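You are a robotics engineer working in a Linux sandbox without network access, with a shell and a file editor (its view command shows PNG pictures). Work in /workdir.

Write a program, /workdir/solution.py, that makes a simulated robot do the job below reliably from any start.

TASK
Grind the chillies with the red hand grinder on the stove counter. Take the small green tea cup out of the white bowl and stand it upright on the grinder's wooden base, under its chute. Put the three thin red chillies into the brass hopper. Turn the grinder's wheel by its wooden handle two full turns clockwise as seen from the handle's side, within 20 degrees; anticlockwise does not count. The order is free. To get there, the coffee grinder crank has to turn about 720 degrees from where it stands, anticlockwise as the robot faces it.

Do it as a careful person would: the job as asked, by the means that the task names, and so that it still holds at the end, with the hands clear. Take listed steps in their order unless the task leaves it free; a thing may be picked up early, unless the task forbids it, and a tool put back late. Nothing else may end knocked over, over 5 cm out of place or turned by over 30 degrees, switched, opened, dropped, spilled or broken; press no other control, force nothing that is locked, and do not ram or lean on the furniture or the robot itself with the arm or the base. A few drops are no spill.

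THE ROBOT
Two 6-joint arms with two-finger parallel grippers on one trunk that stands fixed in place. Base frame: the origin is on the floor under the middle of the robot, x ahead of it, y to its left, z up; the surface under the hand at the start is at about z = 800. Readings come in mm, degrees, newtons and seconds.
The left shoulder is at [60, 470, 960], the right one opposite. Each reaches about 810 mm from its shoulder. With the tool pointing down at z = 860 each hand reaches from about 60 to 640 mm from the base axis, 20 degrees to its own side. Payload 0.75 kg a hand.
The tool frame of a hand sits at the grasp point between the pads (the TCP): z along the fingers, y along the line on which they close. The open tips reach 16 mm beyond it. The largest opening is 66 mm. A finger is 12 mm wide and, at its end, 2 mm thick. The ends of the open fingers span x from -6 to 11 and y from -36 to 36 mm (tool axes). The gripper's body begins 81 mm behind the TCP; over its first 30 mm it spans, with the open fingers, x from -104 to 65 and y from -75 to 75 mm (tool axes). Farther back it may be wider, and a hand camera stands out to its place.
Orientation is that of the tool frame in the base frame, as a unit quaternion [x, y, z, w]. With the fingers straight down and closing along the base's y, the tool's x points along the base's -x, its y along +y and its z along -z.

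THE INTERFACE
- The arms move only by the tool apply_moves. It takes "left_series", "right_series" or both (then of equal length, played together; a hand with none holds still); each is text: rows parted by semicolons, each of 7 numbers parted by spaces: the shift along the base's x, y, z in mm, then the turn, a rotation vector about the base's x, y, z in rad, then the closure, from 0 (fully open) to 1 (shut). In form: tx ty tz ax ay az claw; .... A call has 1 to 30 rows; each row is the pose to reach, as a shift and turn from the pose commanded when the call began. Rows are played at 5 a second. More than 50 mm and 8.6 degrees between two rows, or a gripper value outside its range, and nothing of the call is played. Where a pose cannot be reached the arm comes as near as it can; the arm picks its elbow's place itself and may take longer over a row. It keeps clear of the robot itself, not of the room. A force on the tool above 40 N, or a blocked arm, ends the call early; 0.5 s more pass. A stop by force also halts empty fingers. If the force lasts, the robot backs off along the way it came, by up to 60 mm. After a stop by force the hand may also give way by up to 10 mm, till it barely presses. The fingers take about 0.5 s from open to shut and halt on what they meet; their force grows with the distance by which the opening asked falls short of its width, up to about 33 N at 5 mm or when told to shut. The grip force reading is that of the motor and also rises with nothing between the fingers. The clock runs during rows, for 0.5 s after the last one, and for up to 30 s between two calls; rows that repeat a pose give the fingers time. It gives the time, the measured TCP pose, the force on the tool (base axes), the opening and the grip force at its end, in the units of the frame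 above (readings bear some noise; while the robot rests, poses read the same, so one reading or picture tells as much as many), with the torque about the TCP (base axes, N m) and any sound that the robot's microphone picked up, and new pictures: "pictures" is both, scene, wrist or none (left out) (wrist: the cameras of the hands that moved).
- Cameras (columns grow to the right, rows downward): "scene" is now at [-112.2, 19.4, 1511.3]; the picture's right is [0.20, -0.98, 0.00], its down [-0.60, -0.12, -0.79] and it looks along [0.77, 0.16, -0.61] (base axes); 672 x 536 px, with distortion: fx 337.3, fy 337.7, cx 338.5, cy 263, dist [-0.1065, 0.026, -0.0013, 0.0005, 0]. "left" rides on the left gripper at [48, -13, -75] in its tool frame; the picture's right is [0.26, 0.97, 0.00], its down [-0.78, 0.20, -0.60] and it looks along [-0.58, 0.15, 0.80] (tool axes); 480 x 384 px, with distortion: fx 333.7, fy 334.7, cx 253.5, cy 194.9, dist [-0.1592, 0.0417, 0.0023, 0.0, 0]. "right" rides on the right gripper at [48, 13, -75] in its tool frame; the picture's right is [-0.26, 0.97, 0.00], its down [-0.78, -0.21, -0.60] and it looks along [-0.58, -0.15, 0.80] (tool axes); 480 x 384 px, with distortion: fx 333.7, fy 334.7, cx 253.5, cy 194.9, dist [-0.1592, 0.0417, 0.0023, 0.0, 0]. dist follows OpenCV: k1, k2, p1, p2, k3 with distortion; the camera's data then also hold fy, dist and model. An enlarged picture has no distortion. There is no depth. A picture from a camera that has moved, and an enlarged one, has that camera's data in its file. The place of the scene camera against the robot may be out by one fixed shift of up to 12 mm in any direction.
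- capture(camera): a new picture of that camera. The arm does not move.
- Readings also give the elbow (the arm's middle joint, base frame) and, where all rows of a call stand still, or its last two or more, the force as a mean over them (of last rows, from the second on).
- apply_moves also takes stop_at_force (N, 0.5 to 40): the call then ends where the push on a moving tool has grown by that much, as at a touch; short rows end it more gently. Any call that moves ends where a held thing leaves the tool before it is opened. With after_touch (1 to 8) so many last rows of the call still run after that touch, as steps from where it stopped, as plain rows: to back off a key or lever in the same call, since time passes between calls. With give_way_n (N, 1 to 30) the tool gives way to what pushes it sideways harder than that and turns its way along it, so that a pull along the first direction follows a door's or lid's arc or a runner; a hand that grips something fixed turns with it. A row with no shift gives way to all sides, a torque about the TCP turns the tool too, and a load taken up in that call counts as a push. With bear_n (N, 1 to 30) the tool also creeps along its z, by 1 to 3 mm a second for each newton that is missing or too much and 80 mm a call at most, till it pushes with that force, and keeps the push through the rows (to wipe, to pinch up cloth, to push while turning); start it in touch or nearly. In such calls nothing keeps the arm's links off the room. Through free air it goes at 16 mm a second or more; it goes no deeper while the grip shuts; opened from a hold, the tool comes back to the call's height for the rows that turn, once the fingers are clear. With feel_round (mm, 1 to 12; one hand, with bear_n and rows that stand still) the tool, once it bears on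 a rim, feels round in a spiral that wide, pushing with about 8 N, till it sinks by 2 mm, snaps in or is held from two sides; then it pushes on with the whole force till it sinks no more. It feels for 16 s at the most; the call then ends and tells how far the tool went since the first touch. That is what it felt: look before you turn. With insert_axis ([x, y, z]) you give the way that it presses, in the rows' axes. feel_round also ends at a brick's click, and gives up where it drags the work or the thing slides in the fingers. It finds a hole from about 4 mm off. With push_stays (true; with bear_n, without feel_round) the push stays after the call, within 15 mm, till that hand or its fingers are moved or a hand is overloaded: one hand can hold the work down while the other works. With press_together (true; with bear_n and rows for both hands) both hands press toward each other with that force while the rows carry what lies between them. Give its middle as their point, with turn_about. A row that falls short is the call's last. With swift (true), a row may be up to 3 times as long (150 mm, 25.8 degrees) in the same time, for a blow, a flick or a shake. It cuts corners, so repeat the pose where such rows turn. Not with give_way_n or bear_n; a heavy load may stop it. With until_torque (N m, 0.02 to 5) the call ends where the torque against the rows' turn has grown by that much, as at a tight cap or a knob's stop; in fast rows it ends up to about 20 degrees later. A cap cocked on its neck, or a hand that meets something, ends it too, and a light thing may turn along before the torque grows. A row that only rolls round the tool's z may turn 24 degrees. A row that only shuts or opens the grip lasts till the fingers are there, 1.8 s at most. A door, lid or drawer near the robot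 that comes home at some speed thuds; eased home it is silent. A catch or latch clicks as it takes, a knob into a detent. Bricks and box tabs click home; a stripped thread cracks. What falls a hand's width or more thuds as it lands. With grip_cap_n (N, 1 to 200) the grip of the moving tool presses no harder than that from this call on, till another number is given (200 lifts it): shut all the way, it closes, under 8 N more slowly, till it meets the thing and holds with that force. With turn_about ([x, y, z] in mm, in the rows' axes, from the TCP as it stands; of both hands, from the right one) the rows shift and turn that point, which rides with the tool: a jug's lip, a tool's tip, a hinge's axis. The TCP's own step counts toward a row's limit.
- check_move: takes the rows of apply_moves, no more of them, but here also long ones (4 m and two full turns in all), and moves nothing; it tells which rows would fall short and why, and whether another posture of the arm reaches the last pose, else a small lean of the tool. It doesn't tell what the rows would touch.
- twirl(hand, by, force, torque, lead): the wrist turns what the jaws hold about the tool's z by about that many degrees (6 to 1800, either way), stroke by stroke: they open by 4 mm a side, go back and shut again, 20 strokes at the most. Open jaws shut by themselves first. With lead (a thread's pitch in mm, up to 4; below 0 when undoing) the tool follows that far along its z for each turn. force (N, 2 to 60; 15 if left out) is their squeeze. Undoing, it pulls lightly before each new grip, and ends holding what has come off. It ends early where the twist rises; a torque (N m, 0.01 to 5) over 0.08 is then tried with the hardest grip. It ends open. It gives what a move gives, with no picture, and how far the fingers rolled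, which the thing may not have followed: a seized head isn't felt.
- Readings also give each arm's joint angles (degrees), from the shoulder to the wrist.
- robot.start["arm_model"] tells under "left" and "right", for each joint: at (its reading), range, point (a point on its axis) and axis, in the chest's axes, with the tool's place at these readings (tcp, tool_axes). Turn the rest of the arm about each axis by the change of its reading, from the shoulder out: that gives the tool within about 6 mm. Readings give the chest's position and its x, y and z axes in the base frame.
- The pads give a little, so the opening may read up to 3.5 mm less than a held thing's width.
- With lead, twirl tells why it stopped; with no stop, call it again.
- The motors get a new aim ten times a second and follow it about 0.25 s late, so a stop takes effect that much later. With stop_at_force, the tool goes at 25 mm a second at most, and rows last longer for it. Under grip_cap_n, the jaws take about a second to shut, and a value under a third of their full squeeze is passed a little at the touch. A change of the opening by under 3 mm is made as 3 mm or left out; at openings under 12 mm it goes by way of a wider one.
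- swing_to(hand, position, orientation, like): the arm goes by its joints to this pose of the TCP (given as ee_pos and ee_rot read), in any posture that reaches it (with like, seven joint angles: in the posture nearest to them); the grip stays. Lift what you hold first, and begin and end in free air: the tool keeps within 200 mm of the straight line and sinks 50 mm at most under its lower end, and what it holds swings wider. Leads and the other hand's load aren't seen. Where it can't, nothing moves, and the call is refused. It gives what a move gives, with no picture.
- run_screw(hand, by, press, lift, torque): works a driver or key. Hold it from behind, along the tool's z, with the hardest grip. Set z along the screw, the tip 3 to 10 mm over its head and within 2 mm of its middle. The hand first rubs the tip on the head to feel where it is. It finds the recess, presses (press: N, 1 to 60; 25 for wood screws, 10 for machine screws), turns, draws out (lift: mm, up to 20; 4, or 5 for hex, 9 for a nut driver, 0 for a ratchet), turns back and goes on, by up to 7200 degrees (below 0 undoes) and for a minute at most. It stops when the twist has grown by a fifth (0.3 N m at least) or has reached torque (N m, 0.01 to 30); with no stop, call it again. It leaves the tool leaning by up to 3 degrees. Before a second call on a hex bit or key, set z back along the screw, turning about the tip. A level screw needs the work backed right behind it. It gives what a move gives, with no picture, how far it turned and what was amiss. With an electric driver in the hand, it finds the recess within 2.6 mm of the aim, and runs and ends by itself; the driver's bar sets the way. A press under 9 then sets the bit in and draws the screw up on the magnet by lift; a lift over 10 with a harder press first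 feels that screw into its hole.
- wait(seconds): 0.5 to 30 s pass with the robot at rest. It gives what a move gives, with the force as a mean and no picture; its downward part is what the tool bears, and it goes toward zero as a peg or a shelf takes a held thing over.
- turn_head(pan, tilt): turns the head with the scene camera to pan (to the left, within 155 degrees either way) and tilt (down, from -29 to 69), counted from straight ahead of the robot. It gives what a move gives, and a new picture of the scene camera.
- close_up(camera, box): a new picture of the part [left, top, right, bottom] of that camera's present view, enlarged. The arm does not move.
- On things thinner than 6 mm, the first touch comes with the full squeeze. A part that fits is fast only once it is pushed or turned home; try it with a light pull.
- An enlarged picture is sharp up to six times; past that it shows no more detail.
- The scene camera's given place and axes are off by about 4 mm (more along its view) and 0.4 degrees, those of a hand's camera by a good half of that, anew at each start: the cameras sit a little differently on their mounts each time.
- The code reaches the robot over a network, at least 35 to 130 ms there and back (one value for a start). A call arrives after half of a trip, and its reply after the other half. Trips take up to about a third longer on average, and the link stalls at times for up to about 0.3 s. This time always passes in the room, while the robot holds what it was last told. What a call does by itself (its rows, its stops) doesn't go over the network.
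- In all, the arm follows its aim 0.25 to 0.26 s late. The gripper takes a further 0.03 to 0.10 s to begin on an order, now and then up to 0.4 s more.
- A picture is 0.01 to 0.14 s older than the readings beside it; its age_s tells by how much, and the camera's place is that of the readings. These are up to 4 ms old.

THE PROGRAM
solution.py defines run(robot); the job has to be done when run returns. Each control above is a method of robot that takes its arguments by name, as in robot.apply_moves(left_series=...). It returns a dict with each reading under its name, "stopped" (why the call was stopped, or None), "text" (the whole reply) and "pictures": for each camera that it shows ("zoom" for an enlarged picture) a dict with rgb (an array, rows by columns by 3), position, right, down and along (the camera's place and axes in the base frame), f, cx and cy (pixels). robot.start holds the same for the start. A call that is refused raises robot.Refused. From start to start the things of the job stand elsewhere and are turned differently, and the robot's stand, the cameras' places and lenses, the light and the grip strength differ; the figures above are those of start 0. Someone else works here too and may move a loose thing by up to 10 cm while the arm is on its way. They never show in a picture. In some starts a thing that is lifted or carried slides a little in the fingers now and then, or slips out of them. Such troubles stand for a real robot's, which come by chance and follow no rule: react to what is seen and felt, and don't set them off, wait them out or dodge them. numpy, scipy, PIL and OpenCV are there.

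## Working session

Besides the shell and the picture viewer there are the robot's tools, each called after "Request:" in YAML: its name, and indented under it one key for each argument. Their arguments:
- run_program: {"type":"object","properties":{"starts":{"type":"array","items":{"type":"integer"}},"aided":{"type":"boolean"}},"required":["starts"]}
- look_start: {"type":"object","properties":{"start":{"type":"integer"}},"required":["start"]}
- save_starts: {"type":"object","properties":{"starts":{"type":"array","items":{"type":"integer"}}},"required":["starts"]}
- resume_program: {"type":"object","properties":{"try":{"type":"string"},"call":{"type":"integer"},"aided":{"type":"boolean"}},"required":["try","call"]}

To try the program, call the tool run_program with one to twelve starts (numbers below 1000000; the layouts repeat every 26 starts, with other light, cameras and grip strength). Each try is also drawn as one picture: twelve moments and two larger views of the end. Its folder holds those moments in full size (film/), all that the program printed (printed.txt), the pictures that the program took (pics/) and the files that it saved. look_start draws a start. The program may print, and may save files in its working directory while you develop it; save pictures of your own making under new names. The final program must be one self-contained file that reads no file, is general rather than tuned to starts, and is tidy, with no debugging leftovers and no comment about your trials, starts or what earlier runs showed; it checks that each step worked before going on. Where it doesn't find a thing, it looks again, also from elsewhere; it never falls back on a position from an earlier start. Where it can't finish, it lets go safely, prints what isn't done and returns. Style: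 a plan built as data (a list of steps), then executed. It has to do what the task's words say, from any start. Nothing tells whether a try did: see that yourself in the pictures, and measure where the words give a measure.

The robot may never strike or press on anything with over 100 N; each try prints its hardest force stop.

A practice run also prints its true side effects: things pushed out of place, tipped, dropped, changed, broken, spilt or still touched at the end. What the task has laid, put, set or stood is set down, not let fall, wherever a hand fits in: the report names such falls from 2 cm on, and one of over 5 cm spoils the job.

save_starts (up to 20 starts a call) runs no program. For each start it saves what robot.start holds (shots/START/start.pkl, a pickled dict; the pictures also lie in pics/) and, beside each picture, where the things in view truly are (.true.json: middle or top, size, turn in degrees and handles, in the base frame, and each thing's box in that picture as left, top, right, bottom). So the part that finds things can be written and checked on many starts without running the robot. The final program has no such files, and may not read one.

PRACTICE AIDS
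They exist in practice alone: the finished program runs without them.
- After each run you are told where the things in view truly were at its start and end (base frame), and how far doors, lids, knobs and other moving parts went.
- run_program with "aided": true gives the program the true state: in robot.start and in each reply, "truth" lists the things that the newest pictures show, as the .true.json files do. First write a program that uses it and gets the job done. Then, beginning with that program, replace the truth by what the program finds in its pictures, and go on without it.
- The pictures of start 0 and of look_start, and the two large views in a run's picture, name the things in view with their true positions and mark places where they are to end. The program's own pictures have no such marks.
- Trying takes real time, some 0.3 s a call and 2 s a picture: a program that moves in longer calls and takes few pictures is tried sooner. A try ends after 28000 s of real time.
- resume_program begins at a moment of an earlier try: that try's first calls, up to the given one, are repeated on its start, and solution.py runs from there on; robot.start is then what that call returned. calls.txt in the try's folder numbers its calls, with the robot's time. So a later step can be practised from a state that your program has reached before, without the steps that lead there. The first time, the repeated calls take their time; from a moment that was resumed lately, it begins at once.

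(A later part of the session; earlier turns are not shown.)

```bash
cd /workdir; cat dev/e_arm.py
```

```text
# ---------------------------------------------------------------- the arms

OPENING = 66.0
LOW = np.array([-175.0, -104, 2, -175, -105, -175])
HIGH = np.array([175.0, 70, 178, 175, 126, 175])
UPPER_ARM, FOREARM, HAND = np.array([60.0, 0, 300]), 300.0, 200.0
STRETCH = 598.0


class Kinematics:
    """One arm's geometry, with the errors that its camera has shown so far."""

    SPREAD = np.r_[[9.0] * 3, 1.0, 1.0, 1.2, 2.5, 1.5, 2.5, [1.5] * 3, [0.25] * 3]

    def __init__(self, hand, start):
        model = start["arm_model"][hand]
        self.hand = hand
        self.sign = np.sign(model["axis"][0][2])
        self.shoulder = np.add(start["chest position"], model["point"][1])
        tool, view = Rotation.from_quat(start[hand + "_ee_rot"]).as_matrix(), View(start["pictures"][hand])
        self.lens, self.lens_axes = (view.position - start[hand + "_ee_pos"]) @ tool, view.axes @ tool
        self.rest = np.delete(np.array(start[hand + "_joint angles"], float), 2)
        self.errors = np.zeros(15)
        self.looked, self.sightings = [], []
        self.nudge = np.zeros(3)

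    def chain(self, q):
        """TCP, tool axes, elbow, wrist and forearm axes of the ideal arm."""
        q = np.asarray(q, float)
        upper = turn(2, self.sign * q[..., 0]) @ turn(1, q[..., 1])
        elbow = self.shoulder + upper @ UPPER_ARM
        fore = upper @ turn(1, q[..., 2]) @ turn(2, self.sign * q[..., 3])
        wrist = elbow + FOREARM * fore[..., 2]
        tool = fore @ turn(1, q[..., 4]) @ turn(2, self.sign * q[..., 5])
        return wrist + HAND * tool[..., 2], tool, elbow, wrist, fore

    def links(self, q):
        """The same for the real arm, when its motors read q."""
        tcp, tool, elbow, wrist, fore = self.chain(q + self.errors[3:9])
        shift = self.errors[:3] + self.nudge
        return tcp + shift, tool, elbow + shift, wrist + shift, fore

    def pose(self, q):
        return self.links(q)[:2]

    def solve(self, tcp, tool, flip):
        """Motor angles for true poses, with the wrist bent one way or the other, and their room to spare."""
        w = tcp - self.errors[:3] - self.nudge - HAND * tool[..., 2] - self.shoulder
        span, upper = norm(w), norm(UPPER_ARM)
        lean = np.degrees(np.arctan2(UPPER_ARM[0], UPPER_ARM[2]))

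        def corner(a, b, opposite):
            return np.degrees(np.arccos(np.clip((a * a + b * b - opposite ** 2) / (2 * a * b), -1, 1)))

        shoulder = np.degrees(np.arctan2(norm(w[..., :2]), w[..., 2])) - corner(span, upper, FOREARM) - lean
        elbow = 180 - corner(upper, FOREARM, span) + lean
        m = np.swapaxes(turn(2, bearing(w)) @ turn(1, shoulder + elbow), -1, -2) @ tool
        q = np.stack([self.sign * bearing(w), shoulder, elbow,
                      self.sign * np.degrees(np.arctan2(flip * m[..., 1, 2], flip * m[..., 0, 2])),
                      flip * np.degrees(np.arccos(np.clip(m[..., 2, 2], -1, 1))),
                      self.sign * np.degrees(np.arctan2(flip * m[..., 2, 1], -flip * m[..., 2, 0]))], -1)
        q = q - self.errors[3:9]
        return q, np.minimum(np.minimum(q - LOW, HIGH - q).min(-1), STRETCH - span)

    def nearest(self, tcp, tool, like):
        """The motor angles for one true pose that differ least from like."""
        options = [self.solve(tcp, tool, flip)[0] for flip in (1, -1)]
        return min(options, key=lambda q: np.abs(q - like).sum())

    def camera(self, q, errors):
        """Where the hand's camera is with these errors."""
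        tcp, tool = self.chain(q + errors[3:9])[:2]
        return (tcp + errors[:3] + tool @ (self.lens + errors[9:12]),
                self.lens_axes @ (tool @ rotmat(np.radians(errors[12:]))).T)

    def learn(self, q, view, covariance):
        """Takes in one sighting of the camera's true place, and fits the errors to all of them."""
        slack = np.diag([0.9 ** 2] * 3 + [0.15 ** 2] * 3)
        weight = np.linalg.cholesky(np.linalg.inv(covariance + slack)).T
        self.sightings.append((q, view.position, view.axes, weight))

        def gap(sighting, errors):
            position, axes = self.camera(sighting[0], errors)
            return np.r_[sighting[1] - position, np.degrees(rotvec(sighting[2].T @ axes))]

        def misfit(errors):
            return np.concatenate([s[3] @ gap(s, errors) for s in self.sightings[-40:]] + [errors / self.SPREAD])

        self.errors = least_squares(misfit, self.errors, loss="soft_l1", f_scale=2.0, max_nfev=8).x
        rest = slack @ np.linalg.solve(covariance + slack, gap(self.sightings[-1], self.errors))
        tcp = self.chain(q + self.errors[3:9])[0] + self.errors[:3]
        self.nudge = np.clip(rest[:3] + np.cross(np.radians(rest[3:]), tcp - view.position), -3, 3)

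    def lag(self, q):
        """How far each joint ends from its command, after moving up and after moving down."""
        tcp, _, _, wrist, _ = self.chain(q)
        lever = (norm((tcp - self.shoulder)[:2]) + norm((wrist - self.shoulder)[:2])) / 2
        return (np.array([-0.18, 0.002 * lever - 0.65, -0.17, -0.2, -0.15, -0.25]),
                np.array([0.18, 0.004 * lever + 0.55, 0.68, 0.2, 0.28, 0.25]))


class Arm(Kinematics):
    """Moves one arm so that it truly gets where it is sent."""

    def __init__(self, robot, hand):
        super().__init__(hand, robot.start)
        self.robot = robot
        self.take(robot.start)
        self.command, self.claw = None, 0.0

    def take(self, reply):
        """Reads the arm's state from a reply; the TCP's reading is finer than the joints'."""
        self.reply = reply
        self.read_pose = (np.array(reply[self.hand + "_ee_pos"], float),
                          Rotation.from_quat(reply[self.hand + "_ee_rot"]).as_matrix())
        joints = np.delete(np.array(reply[self.hand + "_joint angles"], float), 2)

        def misfit(q):
            tcp, tool = self.chain(q)[:2]
            return np.r_[tcp - self.read_pose[0], 200 * rotvec(tool @ self.read_pose[1].T), 0.3 * (q - joints)]

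        self.q = least_squares(misfit, joints, max_nfev=6).x
        self.width = reply[self.hand + "_width"]
        self.force = np.array(reply[self.hand + "_force"], float)

    @property
    def tcp(self):
        return self.pose(self.q)[0]

    @property
    def tool(self):
        return self.pose(self.q)[1]

    def swing(self, q):
        """Goes to q joint by joint; this also tells anew what pose is commanded."""
        tcp, tool = self.chain(q)[:2]
        try:
            self.take(self.robot.swing_to(hand=self.hand, position=tcp.tolist(), like=np.insert(q, 2, 0).tolist(),
                                          orientation=Rotation.from_matrix(tool).as_quat().tolist()))
        except self.robot.Refused as refusal:
            raise Trouble(f"the {self.hand} arm cannot swing there: {refusal}")
        self.command = None if self.reply["stopped"] else q

    def hold_still(self):
        if self.command is None:
            self.swing(self.q - np.mean(self.lag(self.q), axis=0))
        if self.command is None:
            raise Trouble(f"the {self.hand} arm is blocked")

    def relax(self):
        """Stops pushing: the pose that the arm has becomes the commanded one."""
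        self.command = None
        self.hold_still()

    def play(self, commands, **options):
        """Plays joint commands as rows, in as many calls as it takes."""
        self.hold_still()
        commands = [*self.steps([self.command, commands[0]], 27.0), *commands[1:]]
        for first in range(0, len(commands), 30):
            part = np.array(commands[first:first + 30])
            (p0, r0), (p, r) = self.chain(self.command)[:2], self.chain(part)[:2]
            rows = np.c_[p - p0, rotvec(r @ r0.T), np.full(len(part), self.claw)]
            series = ";".join(" ".join(f"{v:.5f}" for v in row) for row in rows)
            try:
                self.take(self.robot.apply_moves(**{self.hand + "_series": series}, pictures="none", **options))
            except self.robot.Refused as refusal:
                raise Trouble(f"the {self.hand} arm cannot move so: {refusal}")
            self.command = None if self.reply["stopped"] else part[-1]
            if self.reply["stopped"]:
                raise Trouble(f"the {self.hand} arm was stopped: {self.reply['stopped']}")

    def steps(self, path, stride):
        """Cuts a path of joint angles into steps in which no part of the hand goes farther than stride."""
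        fine = [path[0]]
        for a, b in zip(path, path[1:]):
            fine += list(np.linspace(a, b, 2 + int(2 * np.abs(b - a).max()))[1:])
        fine = np.array(fine)
        tcp, tool, _, wrist, _ = self.chain(fine)
        spin = norm(rotvec(tool[1:] @ tool[:-1].transpose(0, 2, 1)))
        length = np.max([norm(np.diff(tcp, axis=0)), norm(np.diff(wrist, axis=0)), 200 * spin,
                         3 * np.abs(np.diff(fine, axis=0)).max(1)], axis=0)
        gone = np.r_[0, np.cumsum(length + 1e-6)]
        at = np.linspace(0, gone[-1], 2 + int(gone[-1] / stride))[1:]
        return np.stack([np.interp(at, gone, joint) for joint in fine.T], -1)

    def leads(self, goals, dead=0.03):
        """The commands that bring the sticky joints along these goals."""
        self.hold_still()
        commands, at, lead = [], self.q, self.command - self.q
        for goal in goals:
            up, down = self.lag(goal)
            lead = np.where(goal - at > dead, -up, np.where(goal - at < -dead, -down, lead))
            at = np.where(np.abs(goal - at) > dead, goal, at)
            commands.append(np.clip(at + lead, LOW + 0.3, HIGH - 0.3))
        return commands

    def follow(self, path, stride=20.0, **options):
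        """Goes along a path of joint angles. A nearly straight wrist is passed joint by joint."""
        goals = self.steps([self.q, *path], stride)
        straight = np.abs(goals[:, 4]) < 7
        for part in np.split(np.arange(len(goals)), np.flatnonzero(np.diff(straight)) + 1):
            if straight[part[0]] and np.ptp(np.vstack([self.q, goals[part]])[:, 3]) + 20 * (stride > 15) > 15:
                for i in [*part[2:-1:3], part[-1]]:
                    self.swing(self.leads(goals[i:i + 1])[0])
            else:
                self.play(self.leads(goals[part]), **options)

    def line(self, tcp, tool):
        """Joint angles along the straight way to a true pose."""
        p0, r0 = self.pose(self.q)
        spin, path = rotvec(tool @ r0.T), [self.q]
        for t in np.linspace(0, 1, 2 + int(max(norm(tcp - p0), 200 * norm(spin)) / 8))[1:]:
            path.append(self.nearest(p0 + t * (tcp - p0), rotmat(t * spin) @ r0, path[-1]))
        if norm(self.pose(path[-1])[0] - tcp) > 4 or (path < LOW - 3).any() or (path > HIGH + 3).any():
            raise Trouble(f"the {self.hand} arm does not reach that far")
        return path[1:]

    def settle(self, tcp, tool, within, tries=4):
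        """Corrects what the joints' friction has left over, without pressing hard on what may be in the way."""
        goal = self.nearest(tcp, tool, self.q)
        up, down = self.lag(goal)
        for _ in range(tries):
            if norm(self.tcp - tcp) < within:
                break
            self.hold_still()
            error, lag = goal - self.q, self.q - self.command
            lag = np.where(error > 0, np.clip(lag, up - 0.6, up), np.clip(lag, down, down + 0.6))
            self.play([np.where(np.abs(error) > 0.05, goal - lag, self.command)] * 2)

    def go(self, tcp, tool=None, stride=10.0, within=None, tries=4):
        tool = self.tool if tool is None else tool
        self.follow(self.line(tcp, tool), stride)
        if within:
            self.settle(tcp, tool, within, tries)

    def grip(self, width, cap=200.0):
        """Brings the fingers to that opening, pressing no harder than cap; gives the opening reached."""
        self.hold_still()
        self.claw = 1 - width / OPENING
        self.play([self.command] * (1 if width else 3), grip_cap_n=cap)
        return self.width

    def look(self, counter):
        """A picture of the hand's camera, placed as well as is known; the arm learns from it."""
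        view = View(self.robot.capture(camera=self.hand)["pictures"][self.hand], self)
        view.position, view.axes = self.camera(self.q, self.errors)
        covariance = counter.locate(view, 45 if len(self.sightings) < 3 else 20)
        if covariance is not None:
            self.learn(self.q, view, covariance)
        view.position, view.axes = self.camera(self.q, self.errors)
        view.position = view.position + self.nudge
        self.looked.append(self.q)
        return view
```

```bash
cd /workdir; cat dev/f_world.py
```

```text
# ---------------------------------------------------------------- what is in the way

def hand_balls(hand, width):
    """Balls (x, y, z, radius in tool axes) that cover the fingers, and those that cover the rest of the hand."""
    fingers = [(x, side * (width / 2 + y), z, r) for side in (1, -1) for xs, y, z, r in (
        ((-1, 7), 1.2, 14.5, 1.6), ((-2.5, 8), 3.5, 6, 3.2), ((-5, 8), 6.5, -6, 5.2), ((-8, 10), 10.5, -20, 7.5),
        ((-12, 13), 14, -35, 10), ((-15, 16), 16, -51, 12), ((-9, 10), 16, -66, 12)) for x in xs]
    lens = 14 if hand == "right" else -14
    body = [(x, y, -85, 15) for x in (-8, 9) for y in (-64, -43, -21, 0, 21, 43, 64)]
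    body += [(-25, y, -90, 14) for y in (-28, 0, 28)] + [(17, y, -90, 11) for y in (-28, 0, 28)]
    body += [(-18, 0, -114, 26), (0, 0, -114, 27), (0, 0, -152, 35), (0, 0, -195, 38), (-50, 0, -123, 15)]
    body += [(x, y, z, 17) for x, z in ((-93, -112), (-74, -121)) for y in (-10, 10)]
    body += [(52, lens, -81, 13), (33, lens, -86, 8)]
    return np.array(fingers, float), np.array(body, float)


def arm_balls(links):
    """Balls along the forearm and the upper arm's end, as centres and radii."""
    _, _, elbow, wrist, fore = links
    own = np.array([(-10, 0, -35), (-12, 0, -78), (0, 0, -125), (0, 0, -170), (0, 0, -215), (0, 0, -258), (0, 0, -300)])
    return wrist[..., None, :] + own @ np.swapaxes(fore, -1, -2), np.array([42.0, 44, 33, 30, 30, 36, 48])


def placed(balls, tcp, tool):
    return tcp[..., None, :] + balls[:, :3] @ np.swapaxes(tool, -1, -2)


def body_balls(arm, q):
    """The whole arm at these joint angles, as centres and radii."""
    links = arm.links(q)
    hand = np.vstack(hand_balls(arm.hand, arm.width))
    fore, radii = arm_balls(links)
    upper = np.linspace(arm.shoulder - 100 * UP, arm.shoulder, 3), np.linspace(arm.shoulder, links[2], 9)
    return (np.vstack([placed(hand, *links[:2]), fore, *upper]), np.r_[hand[:, 3], radii, [85] * 3, [50] * 9])


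def ball_shadow(view, centres, radii):
    """Which pixels of a view these balls cover."""
    mask = np.zeros(view.rgb.shape[:2], np.uint8)
    for pixel, radius, depth in zip(view.project(centres), radii, (centres - view.position) @ view.axes[2]):
        if depth > 2 * radius:
            cv2.circle(mask, tuple(map(int, pixel)), int(radius * view.focal[0] / depth), 1, -1)
    return mask


def arm_shadow(view, arms):
    """Which pixels of a view the arms cover; a hand's camera sees only its own fingers."""
    if view.arm:
        fingers = hand_balls(view.arm.hand, view.arm.width)[0]
        halves = (ball_shadow(view, placed(half, *view.arm.pose(view.arm.q)), half[:, 3] + 2)
                  for half in np.split(fingers, 2))
        return np.max([filled(half, pixels_of(half)) for half in halves], axis=0)
    centres, radii = (np.concatenate(v) for v in zip(*(body_balls(arm, arm.q) for arm in arms)))
    return ball_shadow(view, centres, 1.15 * radii + 10)


def filled(mask, pixels):
    """The mask, with the convex hull of these pixels drawn into it."""
    if len(pixels) > 2:
        cv2.fillConvexPoly(mask, cv2.convexHull(np.int32(pixels))[:, 0], 1)
    return mask


def hull_shadow(view, points):
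    """Which pixels of a view the convex hull of these points covers."""
    ahead = (points - view.position) @ view.axes[2] > 15
    return filled(np.zeros(view.rgb.shape[:2], np.uint8), view.project(points[ahead]))


def covers(view, mask, spots):
    """Which spots lie behind a view's mask."""
    return view.touches(mask, view.project(spots))


def grinder_shadow(view, grinder, margin=4.0, board=True):
    """Which pixels of a view the grinder covers, its wheel counted as spoked."""
    mask = np.zeros(view.rgb.shape[:2], np.uint8)

    def cover(points):
        points = grinder.world(points)
        filled(mask, view.project(points[(points - view.position) @ view.axes[2] > 15]))

    def rod(a, b, radius):
        cover(np.vstack([ring(end, radius + margin, 8, axis) for end in (a, b) for axis in range(3)]))

    outline = grinder.BODY + [grinder.THROAT, grinder.RIM]
    for pair in zip(outline, outline[1:]):
        cover(np.vstack([ring(grinder.COLUMN + UP * z, r + margin, 24) for r, z in pair]))
    if board:
        cover(np.array(grid([-1, 1], [-1, 1], [0, 1])).T * (grinder.BASE + margin / 2))
    rim = ring(grinder.HUB, grinder.CRANK, 24, axis=0)
    for a, b in zip(rim, np.roll(rim, 1, 0)):
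        rod(a, b, 7.5)
    for a, b in zip(grinder.CHUTE, grinder.CHUTE[1:]):
        rod(a, b, 13.5)
    rod(grinder.COLUMN + UP * grinder.HUB[2], grinder.HUB, 14)
    for angle in range(0, 360, 12) if grinder.angle is None else [grinder.angle]:
        rod(grinder.crank(angle, 66), grinder.crank(angle, 120), 11.5)
        for spoke in [0] if grinder.angle is None else range(0, 360, 72):
            rod(grinder.HUB, grinder.crank(angle + spoke, grinder.HUB[0]), 6 if spoke else 10)
    return mask


class Clutter:
    """Distance to whatever else stands on the counter.

    All that is not bare stone counts as a block, the higher the farther it lies from bare stone.
    The back of the counter counts as full of tall things wherever it has not been seen."""

    CELL, LEVELS, TALL = 4, np.arange(0, 420, 6.0), 250

    def __init__(self, counter, eye, covered, unseen):
        self.corner = counter.corner
        k = self.CELL
        small = cv2.resize(counter.rgb, None, fx=1 / k, fy=1 / k, interpolation=cv2.INTER_AREA).astype(float) + 2
        rough = ndimage.median_filter(np.abs(counter.grain[::2, ::2]), 11)[::k // 2, ::k // 2]
        unseen = unseen | (ndimage.minimum_filter(counter.known[::k, ::k], 3, mode="constant") == 0)
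        seen = ~unseen & ~covered
        stone = ~unseen & (small.max(-1) < 1.6 * small.min(-1)) & (small.min(-1) > 45) & (rough > 0.025)
        grey = stone & seen
        tone = small / np.median(small[grey], axis=0)
        smooth = ndimage.binary_opening(rough < 0.33 * np.median(rough[grey]), iterations=2)
        other = (tone.max(-1) < 0.3) | (tone.max(-1) > 1.7 * tone.min(-1))
        taken = ndimage.binary_opening(other, iterations=2) | ndimage.binary_dilation(smooth & seen, iterations=3)
        white = tone.min(-1) > 1.55 * ndimage.median_filter(np.where(grey, tone.min(-1), 1), 21)
        self.bare = ndimage.binary_opening(seen & ~taken & ~ndimage.binary_dilation(white), iterations=6)
        spots = level_grid(self.corner + k / 2, seen.shape, k)
        self.find_edge(spots, eye, seen)
        behind = seen & (self.depth(spots) > 60)
        taken = ndimage.binary_closing(np.pad(taken & behind, 4, "edge"), iterations=3)[4:-4, 4:-4]
        dark, stone = (ndimage.binary_opening(mask, iterations=2) for mask in (tone.max(-1) < 0.3, stone))
        taken |= self.squared_off(spots, dark & behind, stone)
        raised = eye + (spots - eye) * (eye[2] - COUNTER) / (eye[2] - COUNTER - 35)
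        cells = ((raised[..., :2] - self.corner) / k - 0.5).astype(np.float32)
        taken = cv2.remap(np.uint8(taken), cells[..., 0], cells[..., 1], cv2.INTER_NEAREST, None, cv2.BORDER_REPLICATE)
        self.build(taken > 0, unseen & ~covered & (self.depth(spots) > 260))

    def squared_off(self, spots, dark, stone):
        """The black hob as a full rectangle; a side of it that is hidden is taken to reach somewhat farther."""
        hob = next(patches(dark, 1200), None)
        if hob is None:
            return False
        depth, along = self.depth(spots), spots[..., :2] @ (self.inward[::-1] * (1, -1))
        front = np.percentile(depth[hob > 0], 0.5)
        left, right = np.percentile(along[(hob > 0) & (depth < front + 130)], [0.3, 99.7])
        beside = along[stone & (depth > front + 15) & (depth < front + 130)]
        left, right = beside[beside < left].max(initial=left - 60), beside[beside > right].min(initial=right + 60)
        return (depth > front) & (along > left) & (along < right)

    def build(self, taken, tall):
        k = self.CELL
        self.height = taken * np.minimum(62 + 0.3 * k * ndimage.distance_transform_edt(taken), 200)
        self.height[tall] = self.TALL
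        self.table = np.full(taken.shape + self.LEVELS.shape, 500, np.float32)
        for top in (*range(62, 201, 9), self.TALL):
            if (self.height >= top).any():
                flat = k * (ndimage.distance_transform_edt(self.height < top) - 0.5)
                gap = np.hypot(np.maximum(flat, 0)[..., None], np.maximum(self.LEVELS - top - 4, 0))
                self.table = np.minimum(self.table, gap.astype(np.float32))

    def find_edge(self, spots, eye, seen):
        """The counter's front edge: the longest straight border of the bare stone that faces the robot."""
        soft = ndimage.gaussian_filter(self.bare.astype(float), 4)
        border = self.bare & ~ndimage.binary_erosion(self.bare) & ndimage.binary_erosion(seen, iterations=2)
        if border.sum() < 40:
            raise Trouble("the counter's edge is not in sight")
        points, facing = spots[border][:, :2], bearing(np.stack(np.gradient(soft)[::-1], -1)[border])
        most = 0
        for heading in np.arange(0, 360, 0.5):
            inward = turn(2, heading)[:2, 0]
            depth = (points[np.abs(wrap(facing - heading)) < 35] - eye[:2]) @ inward
            counts = ndimage.gaussian_filter1d(np.histogram(depth, np.arange(100, 1000, 3.0))[0].astype(float), 1.5)
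            if counts.max() > most:
                most, self.inward, self.edge = counts.max(), inward, eye[:2] + (100 + 3 * counts.argmax()) * inward

    def depth(self, points):
        """How far points lie behind the counter's front edge."""
        return (points[..., :2] - self.edge) @ self.inward

    def distance(self, points):
        cell = np.clip(((points[..., :2] - self.corner) / self.CELL).astype(int), 0, self.table.shape[0] - 1)
        level = np.clip(((points[..., 2] - COUNTER) / 6).astype(int), 0, len(self.LEVELS) - 1)
        return self.table[cell[..., 1], cell[..., 0], level]


class World:
    """All that the arms must keep clear of."""

    BACK = 520.0
    DECK = np.array([175.0, 630.0, 840.0])

    def __init__(self, grinder, clutter, arms):
        self.grinder, self.clutter, self.arms = grinder, clutter, arms
        self.bowl, self.cup, self.jars, self.chillies = None, None, [], []
        self.cup_fell = False
        self.chance = np.random.default_rng(0)

    def place_grinder(self, grinder):
        """Gives the grinder a new place; a cup on its board goes with it."""
        if self.cup and self.grinder.over_board(self.cup.foot):
            self.cup = Cup(grinder.world(self.grinder.local(self.cup.foot)), self.cup.axis)
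        self.grinder = grinder

    def supposing(self, grinder):
        """The world as it would be with the grinder elsewhere."""
        world = copy.copy(self)
        world.place_grinder(grinder)
        return world

    def floor(self, point):
        """The height of what a thing at this place would stand on."""
        if self.bowl and self.bowl.holds(point):
            return COUNTER + Bowl.FLOOR
        return COUNTER + Grinder.BASE[2] * self.grinder.over_board(point)

    def distance(self, points, without=()):
        """Distance of points to the nearest thing; without names those that may be touched."""
        gaps = [self.clutter.distance(points), self.BACK - self.clutter.depth(points),
                to_block(points[..., 0] - self.DECK[0], np.abs(points[..., 1]) - self.DECK[1],
                         points[..., 2] - self.DECK[2]),
                to_block(norm(points[..., :2] + (190, 0)) - 190, points[..., 2] - 2000)]
        gaps += [to_drum(points, jar, 50, jar[2]) for jar in self.jars]
        if "counter" not in without:
            gaps.append(points[..., 2] - COUNTER)
        if "grinder" not in without:
            gaps.append(self.grinder.distance(points, "handle" not in without))
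        if self.bowl and "bowl" not in without:
            gaps.append(self.bowl.distance(points))
        if self.cup and "cup" not in without:
            gaps.append(self.cup.distance(points))
        return np.min(gaps, axis=0)

    def own_room(self, arm, links, hand):
        """How far the hand's body is from its own arm, and the arm from the other one."""
        _, _, elbow, wrist, _ = links
        rear = hand[..., -7:, :]
        down = (elbow - wrist) / FOREARM
        along = np.clip(((rear - wrist[..., None, :]) * down[..., None, :]).sum(-1), 30, FOREARM)
        gaps = [(norm(rear - wrist[..., None, :] - along[..., None] * down[..., None, :]) - 52).min(-1),
                (to_segment(hand, arm.shoulder - 120 * UP, arm.shoulder + 60 * UP) - 120).min(-1)]
        for other in self.arms:
            if other is not arm:
                tcp, _, other_elbow, other_wrist, _ = other.links(other.rest)
                for a, b, radius in ((tcp, other_wrist, 135), (other_wrist, other_elbow, 80),
                                     (other_elbow, other.shoulder, 90)):
                    gaps.append(to_segment(hand[..., ::3, :], a, b).min(-1) - radius)
        return np.min(gaps, axis=0) + 15

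    def clearance(self, arm, q, width, fingers_may=(), load=None, load_may=(), body_may=()):
        """The least distance between the arm at these joint angles and anything else."""
        links = arm.links(q)
        fingers, body = hand_balls(arm.hand, width)
        fore, radii = arm_balls(links)
        hand = placed(body, *links[:2])
        gaps = [(self.distance(placed(fingers, *links[:2]), fingers_may) - fingers[:, 3]).min(-1),
                (self.distance(hand, body_may) - body[:, 3]).min(-1),
                (self.distance(fore, body_may) - radii).min(-1) - 6, self.own_room(arm, links, hand)]
        if load is not None:
            gaps.append((self.distance(placed(load, *links[:2]), load_may) - load[:, 3]).min(-1))
        return np.min(gaps, axis=0)

    def route(self, arm, goal, width, load=None, steady=False):
        """Joint angles that lead the arm to goal with room to spare.

        A load stays above the counter if it can; steady also keeps it low, and level if it can."""
        ends = np.array([arm.q, goal])
        tcps, tools = arm.pose(ends)
        snug = self.clearance(arm, ends, width, load=load)
        chance, level = self.chance, steady and tools[0][2] @ tools[1][2] > 0.95
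        for room, above, count in ((26.0, 40, 300), (16.0, 200, 700), (9.0, 300, 1200)):
            ceiling = tcps[:, 2].max() + above + 150 * (not steady)
            tight = np.minimum(snug, room)
            brink = min(self.clutter.depth(tcps).min() - 8, 45) if load is not None and room > 10 else -np.inf

            def free(q):
                tcp, tool = arm.pose(q)
                away = norm(tcp[:, None] - tcps) + 60 * norm(tool[:, None, :, 0] - tools[:, :, 0])
                need = np.minimum((tight - 1.5 - 0.15 * np.abs(tight) + 0.16 * away).min(1), room)
                good = (self.clearance(arm, q, width, load=load) > need) & (tcp[:, 2] < ceiling)
                good &= self.clutter.depth(tcp) > brink
                return good & (tool[:, 2] @ tools[0][2] > 0.9) if level and room > 10 else good

            def advance(a, b):
                """How far the straight way from a to b is free."""
                steps = arm.steps([a, b], 12.0)
                blocked = np.flatnonzero(~free(steps))
                return b if not len(blocked) else steps[blocked[0] - 2] if blocked[0] > 2 else a

            if advance(ends[0], goal) is goal:
                return [goal]
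            t = np.clip(chance.uniform(-0.3, 1.3, (count, 1)), 0, 1)
            size = chance.uniform(0.2, 1.5, (count, 1))
            tcp = tcps[0] + t * (tcps[1] - tcps[0]) + size * chance.normal((0, 0, 0.3 * above), (90, 90, 60), (count, 3))
            tool = arm.pose(ends[0] + t * (ends[1] - ends[0]))[1]
            if level and room > 10:
                tool = turn(2, bearing(tool[..., 1]) - bearing(tools[0, :, 1]) + chance.normal(0, 25, count)) @ tools[0]
            else:
                tool = rotmat(size * chance.normal(0, 0.25, (count, 3))) @ tool
            tcp -= tool[:, :, 2] * chance.uniform(0, 70, (count, 1))
            q, spare = (np.concatenate(v) for v in zip(*(arm.solve(tcp, tool, f) for f in set(np.sign(ends[:, 4])))))
            q = q[spare > 1]
            path = join(*ends, chance.permutation(q[free(q)]), advance) if len(q) else None
            if path is not None:
                for _ in range(2):
                    path = shorten([path[0], *arm.steps(path, 45.0)], advance, path)[::-1]
                return path[1:]
        raise Trouble(f"there is no free way for the {arm.hand} arm")


def join(start, goal, aims, advance):
    """Grows a tree of free legs from each end toward the aims until they meet; gives the way, or None."""
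    trees = [[[start]], [[goal]]]

    def grow(tree, aim):
        branch = tree[norm((np.array([b[-1] for b in tree]) - aim) * (1.0, 1.0, 0.8, 0.4, 0.5, 0.3)).argmin()]
        tip = advance(branch[-1], aim)
        if tip is not branch[-1]:
            tree.append(branch + [tip])
        return branch + [tip]

    for number, aim in enumerate(aims):
        one = grow(trees[number % 2], aim)
        if one[-1] is not one[-2]:
            other = grow(trees[1 - number % 2], one[-1])
            if other[-1] is one[-1]:
                return (one + other[-2::-1])[::1 - 2 * (number % 2)]
    return None


def shorten(stations, advance, otherwise):
    """Leaves out the stations of a way that can be skipped."""
    path, here = [stations[0]], 0
    while here < len(stations) - 1:
        ahead = range(len(stations) - 1, here, -1)
        here = next((i for i in ahead if advance(path[-1], stations[i]) is stations[i]), None)
        if here is None:
            return otherwise
        path.append(stations[here])
    return path
```

```bash
cd /workdir; cat dev/g_scene.py
```

```text
# ---------------------------------------------------------------- finding things

class Scene:
    """Keeps the picture of the world up to date from what the cameras show."""

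    def __init__(self, robot, arms):
        self.robot, self.arms = robot, arms
        self.wide, self.lift = View(robot.start["pictures"]["scene"]), 0.0
        self.world = self.counter = self.surveyed = None

    # -- pictures of the scene camera

    def placed(self, picture):
        view = View(picture)
        view.position = view.position + self.lift * UP
        return view

    def whole(self):
        self.wide = self.placed(self.robot.capture(camera="scene")["pictures"]["scene"])
        return self.wide

    def crop(self, pixel, half):
        half = np.minimum(np.array([half, 0.8 * half]), self.wide.size / 2 - 1)
        pixel = np.clip(pixel, half, self.wide.size - 1 - half)
        box = [int(v) for v in (*(pixel - half), *(pixel + half))]
        return self.placed(self.robot.close_up(camera="scene", box=box)["pictures"]["zoom"])

    def zoom(self, point, half):
        """An enlarged picture that reaches so many millimetres to either side of a point."""
        return self.crop(self.wide.project(point), half * self.wide.focal[0] / norm(point - self.wide.position))

    def tiles(self):
        """Enlarged pictures that cover the counter around the grinder."""
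        centre = self.world.grinder.origin
        half = 250 * self.wide.focal[0] / norm(centre - self.wide.position)
        return [self.crop(self.wide.project(centre) + half * np.array(at), half)
                for at in zip(*grid([0, -1.85, 1.85], [0.65, -0.75]))]

    def turn_head(self, pan, tilt):
        self.wide = self.placed(self.robot.turn_head(pan=float(pan), tilt=float(tilt))["pictures"]["scene"])

    def hidden(self, view, board=False):
        return arm_shadow(view, self.arms) | grinder_shadow(view, self.world.grinder, board=board)

    def out_of_sight(self, view, spots):
        """Which spots of the counter, the board or the bowl the view does not show."""
        mask, bowl = self.hidden(view), self.world.bowl
        lost = covers(view, mask, spots[None])[0] | ~view.inside(view.project(spots))
        if bowl:
            inside = covers(view, hull_shadow(view, bowl.hoops()[-24:]), spots[None])[0] & (spots[:, 2] > COUNTER + 10)
            lost |= covers(view, hull_shadow(view, bowl.hoops()), spots[None])[0] & ~inside
        return lost

    # -- the grinder and the counter

    def face_grinder(self):
        """Turns the head to the grinder, looking around for it if need be."""
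        grinder = spot_grinder(self.wide)
        for pan in (0, 55, -55, 110, -110):
            if grinder is None:
                self.turn_head(pan, 38)
                grinder = spot_grinder(self.wide)
        if grinder is None:
            raise Trouble("the grinder is nowhere to be seen")
        sight = grinder.origin + 60 * UP - self.wide.position
        self.turn_head(bearing(sight), np.degrees(np.arctan2(-sight[2], norm(sight[:2]))))
        return grinder

    def survey(self, grinder):
        """Maps the counter around the grinder and all that stands on it."""
        view = self.zoom(grinder.origin + 130 * UP, 240)
        hidden = arm_shadow(view, self.arms)
        grinder, lift, share = fit_grinder(view, hidden, grinder, 10)
        if share < 0.5:
            grinder, lift, share = fit_grinder(view, hidden, spot_grinder(self.whole()) or grinder, 10)
        if share < 0.5:
            raise Trouble("the grinder is not seen well enough")
        self.lift += lift
        for v in (view, self.wide):
            v.position = v.position + lift * UP
        grinder.angle = crank_angle(view, hidden, grinder, 180)
        self.world, self.counter = World(grinder, None, self.arms), CounterMap(grinder.origin)
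        views = self.tiles()
        for v in [view] + views:
            self.counter.add(v)
        self.surveyed = self.wide, grinder_shadow(self.wide, grinder), arm_shadow(self.wide, self.arms)
        self.map_clutter()
        self.find_cup(views)
        self.find_chillies(views)

    def map_clutter(self):
        world, (view, things, arms) = self.world, self.surveyed
        spots = level_grid(self.counter.corner + 2, np.array(self.counter.known.shape) // 4, 4)
        if world.bowl:
            things = things | hull_shadow(view, world.bowl.hoops())
        world.clutter = Clutter(self.counter, view.position, covers(view, things, spots), covers(view, arms, spots))
        world.jars = [top for finder in (red_lids, red_bottles) for top in finder(view, things | arms)
                      if 150 < world.clutter.depth(top) < World.BACK and world.grinder.distance(top - 120 * UP) > 25]

    def fit_near(self, guess):
        view = self.zoom(guess.origin + 130 * UP, 240)
        grinder, _, share = fit_grinder(view, arm_shadow(view, self.arms), guess)
        return share, grinder

    def check_grinder(self, anew=False):
        """Looks whether the grinder is where it was, or seeks it anew; tells whether it has moved."""
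        old = self.world.grinder
        share, new = self.fit_near(old)
        guess = spot_grinder(self.whole()) if share < 0.5 or anew else None
        if guess:
            guess.angle = old.angle
            share, new = max((share, new), self.fit_near(guess), key=lambda fit: fit[0])
        moved = share >= 0.5 and (anew or norm(new.origin - old.origin) + 2 * abs(wrap(new.yaw - old.yaw)) > 7)
        if moved:
            self.world.place_grinder(new)
        return moved

    # -- the cup and the chillies

    def hiding_cup(self, view, spot):
        """Which pixels of a view the arms, the grinder and, for a cup in it, the bowl's near wall cover."""
        bowl, mask = self.world.bowl, arm_shadow(view, self.arms) | grinder_shadow(view, self.world.grinder, 2.0, False)
        if spot is not None and bowl and bowl.holds(spot):
            mouth = cv2.erode(hull_shadow(view, bowl.hoops()[-24:]), np.ones((9, 9), np.uint8))
            mask |= hull_shadow(view, bowl.hoops()) > mouth
        return mask

    def cups_in(self, view):
        """The cups that the green patches of a view may be, each with the quality of its fit."""
        world = self.world
        for patch in patches(cup_colour(view) & ~self.hiding_cup(view, None), 150):
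            spot = view.on_level(pixels_of(patch).mean(0), COUNTER + 38)
            size = np.sqrt(patch.sum()) * ((spot - view.position) @ view.axes[2]) / view.focal[0]
            if not 20 < size < 85 or not 0 < world.clutter.depth(spot) < World.BACK:
                continue
            hidden, floor = self.hiding_cup(view, spot), world.floor(spot) if world.bowl else COUNTER + Bowl.FLOOR
            if world.cup_fell:
                ground = world.bowl.ground if world.bowl.holds(spot) else lambda points: floor
                middle = view.on_level(pixels_of(patch).mean(0), floor + 28)
                cup, quality = fallen_fit(view, patch, hidden, middle, ground)
                if quality > 0.2 and cup.axis[2] < 0.98:
                    yield 0.1 * quality * min(size, 55), cup, view
                    continue
            cup, share = cup_fit(view, patch, hidden, Cup([*spot[:2], floor]), np.array([50, 50] + [0.01] * 4))
            cup, contrast = rim_fit(view, hidden, cup, 12)
            if share > 0.5 and contrast > 0.11:
                yield share * contrast * min(size, 55), cup, view

    def find_cup(self, views):
        """Looks for the cup in these views, and for the bowl round it if it is in a new place; tells whether it was there."""
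        world = self.world
        found = [fit for view in views for fit in self.cups_in(view)]
        if not found:
            return False
        _, cup, view = max(found, key=lambda fit: fit[0])
        if not world.grinder.over_board(cup.foot) and (world.cup is None or norm(cup.foot - world.cup.foot) > 20):
            near = view.on_level(view.project(cup.foot + Cup.HEIGHT * cup.axis), COUNTER + Bowl.FLOOR + Cup.HEIGHT)
            fits = (fit_bowl(v, near, self.hidden(v)) for v in (self.zoom(near, 150), view))
            first, world.bowl = world.bowl is None, next(filter(None, fits), world.bowl or Bowl(near))
            if first:
                self.map_clutter()
            cup = max(self.cups_in(view), key=lambda fit: fit[0], default=(0, cup))[1]
        world.cup = cup
        return True

    def glimpse_cup(self, view):
        """Whether the cup may be where it is thought to be, if a view shows too little of it for a full fit."""
        cup, green = self.world.cup, cup_colour(view)
        hidden = self.hiding_cup(view, cup.middle)
        parts = [green[hull_shadow(view, hoops) > hidden] for hoops in (cup.hoops(), cup.hoops()[-36:])]
        if len(parts[0]) > 400 and all(part.sum() <= 0.3 * len(part) for part in parts):
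            return False
        fitted, contrast = rim_fit(view, hidden, cup, 10)
        self.world.cup = fitted if contrast > 0.15 and cup.upright else cup
        return True

    def chillies_in(self, view, pieces=False):
        world = self.world
        return [chilli for chilli in find_chillies(view, self.hidden(view), world.floor, pieces)
                if -10 < world.clutter.depth(chilli.middle) < 420 and norm(chilli.middle - world.grinder.origin) < 700
                and all(norm((chilli.middle - jar)[:2]) > 52 for jar in world.jars)]

    def find_chillies(self, views):
        """Brings the list of chillies up to date for the parts that these views show."""
        world, found = self.world, []
        for view in views:
            found += self.chillies_in(view)
            world.chillies = [old for old in world.chillies if self.out_of_sight(view, ring(old.middle, 24, 8)).any()]
        kept = []
        for chilli in sorted(found + world.chillies, key=lambda c: not c.whole):
            if all(other.distance(chilli.middle) > (4 if chilli.whole else 16) for other in kept):
                kept.append(chilli)
        world.chillies = kept
```

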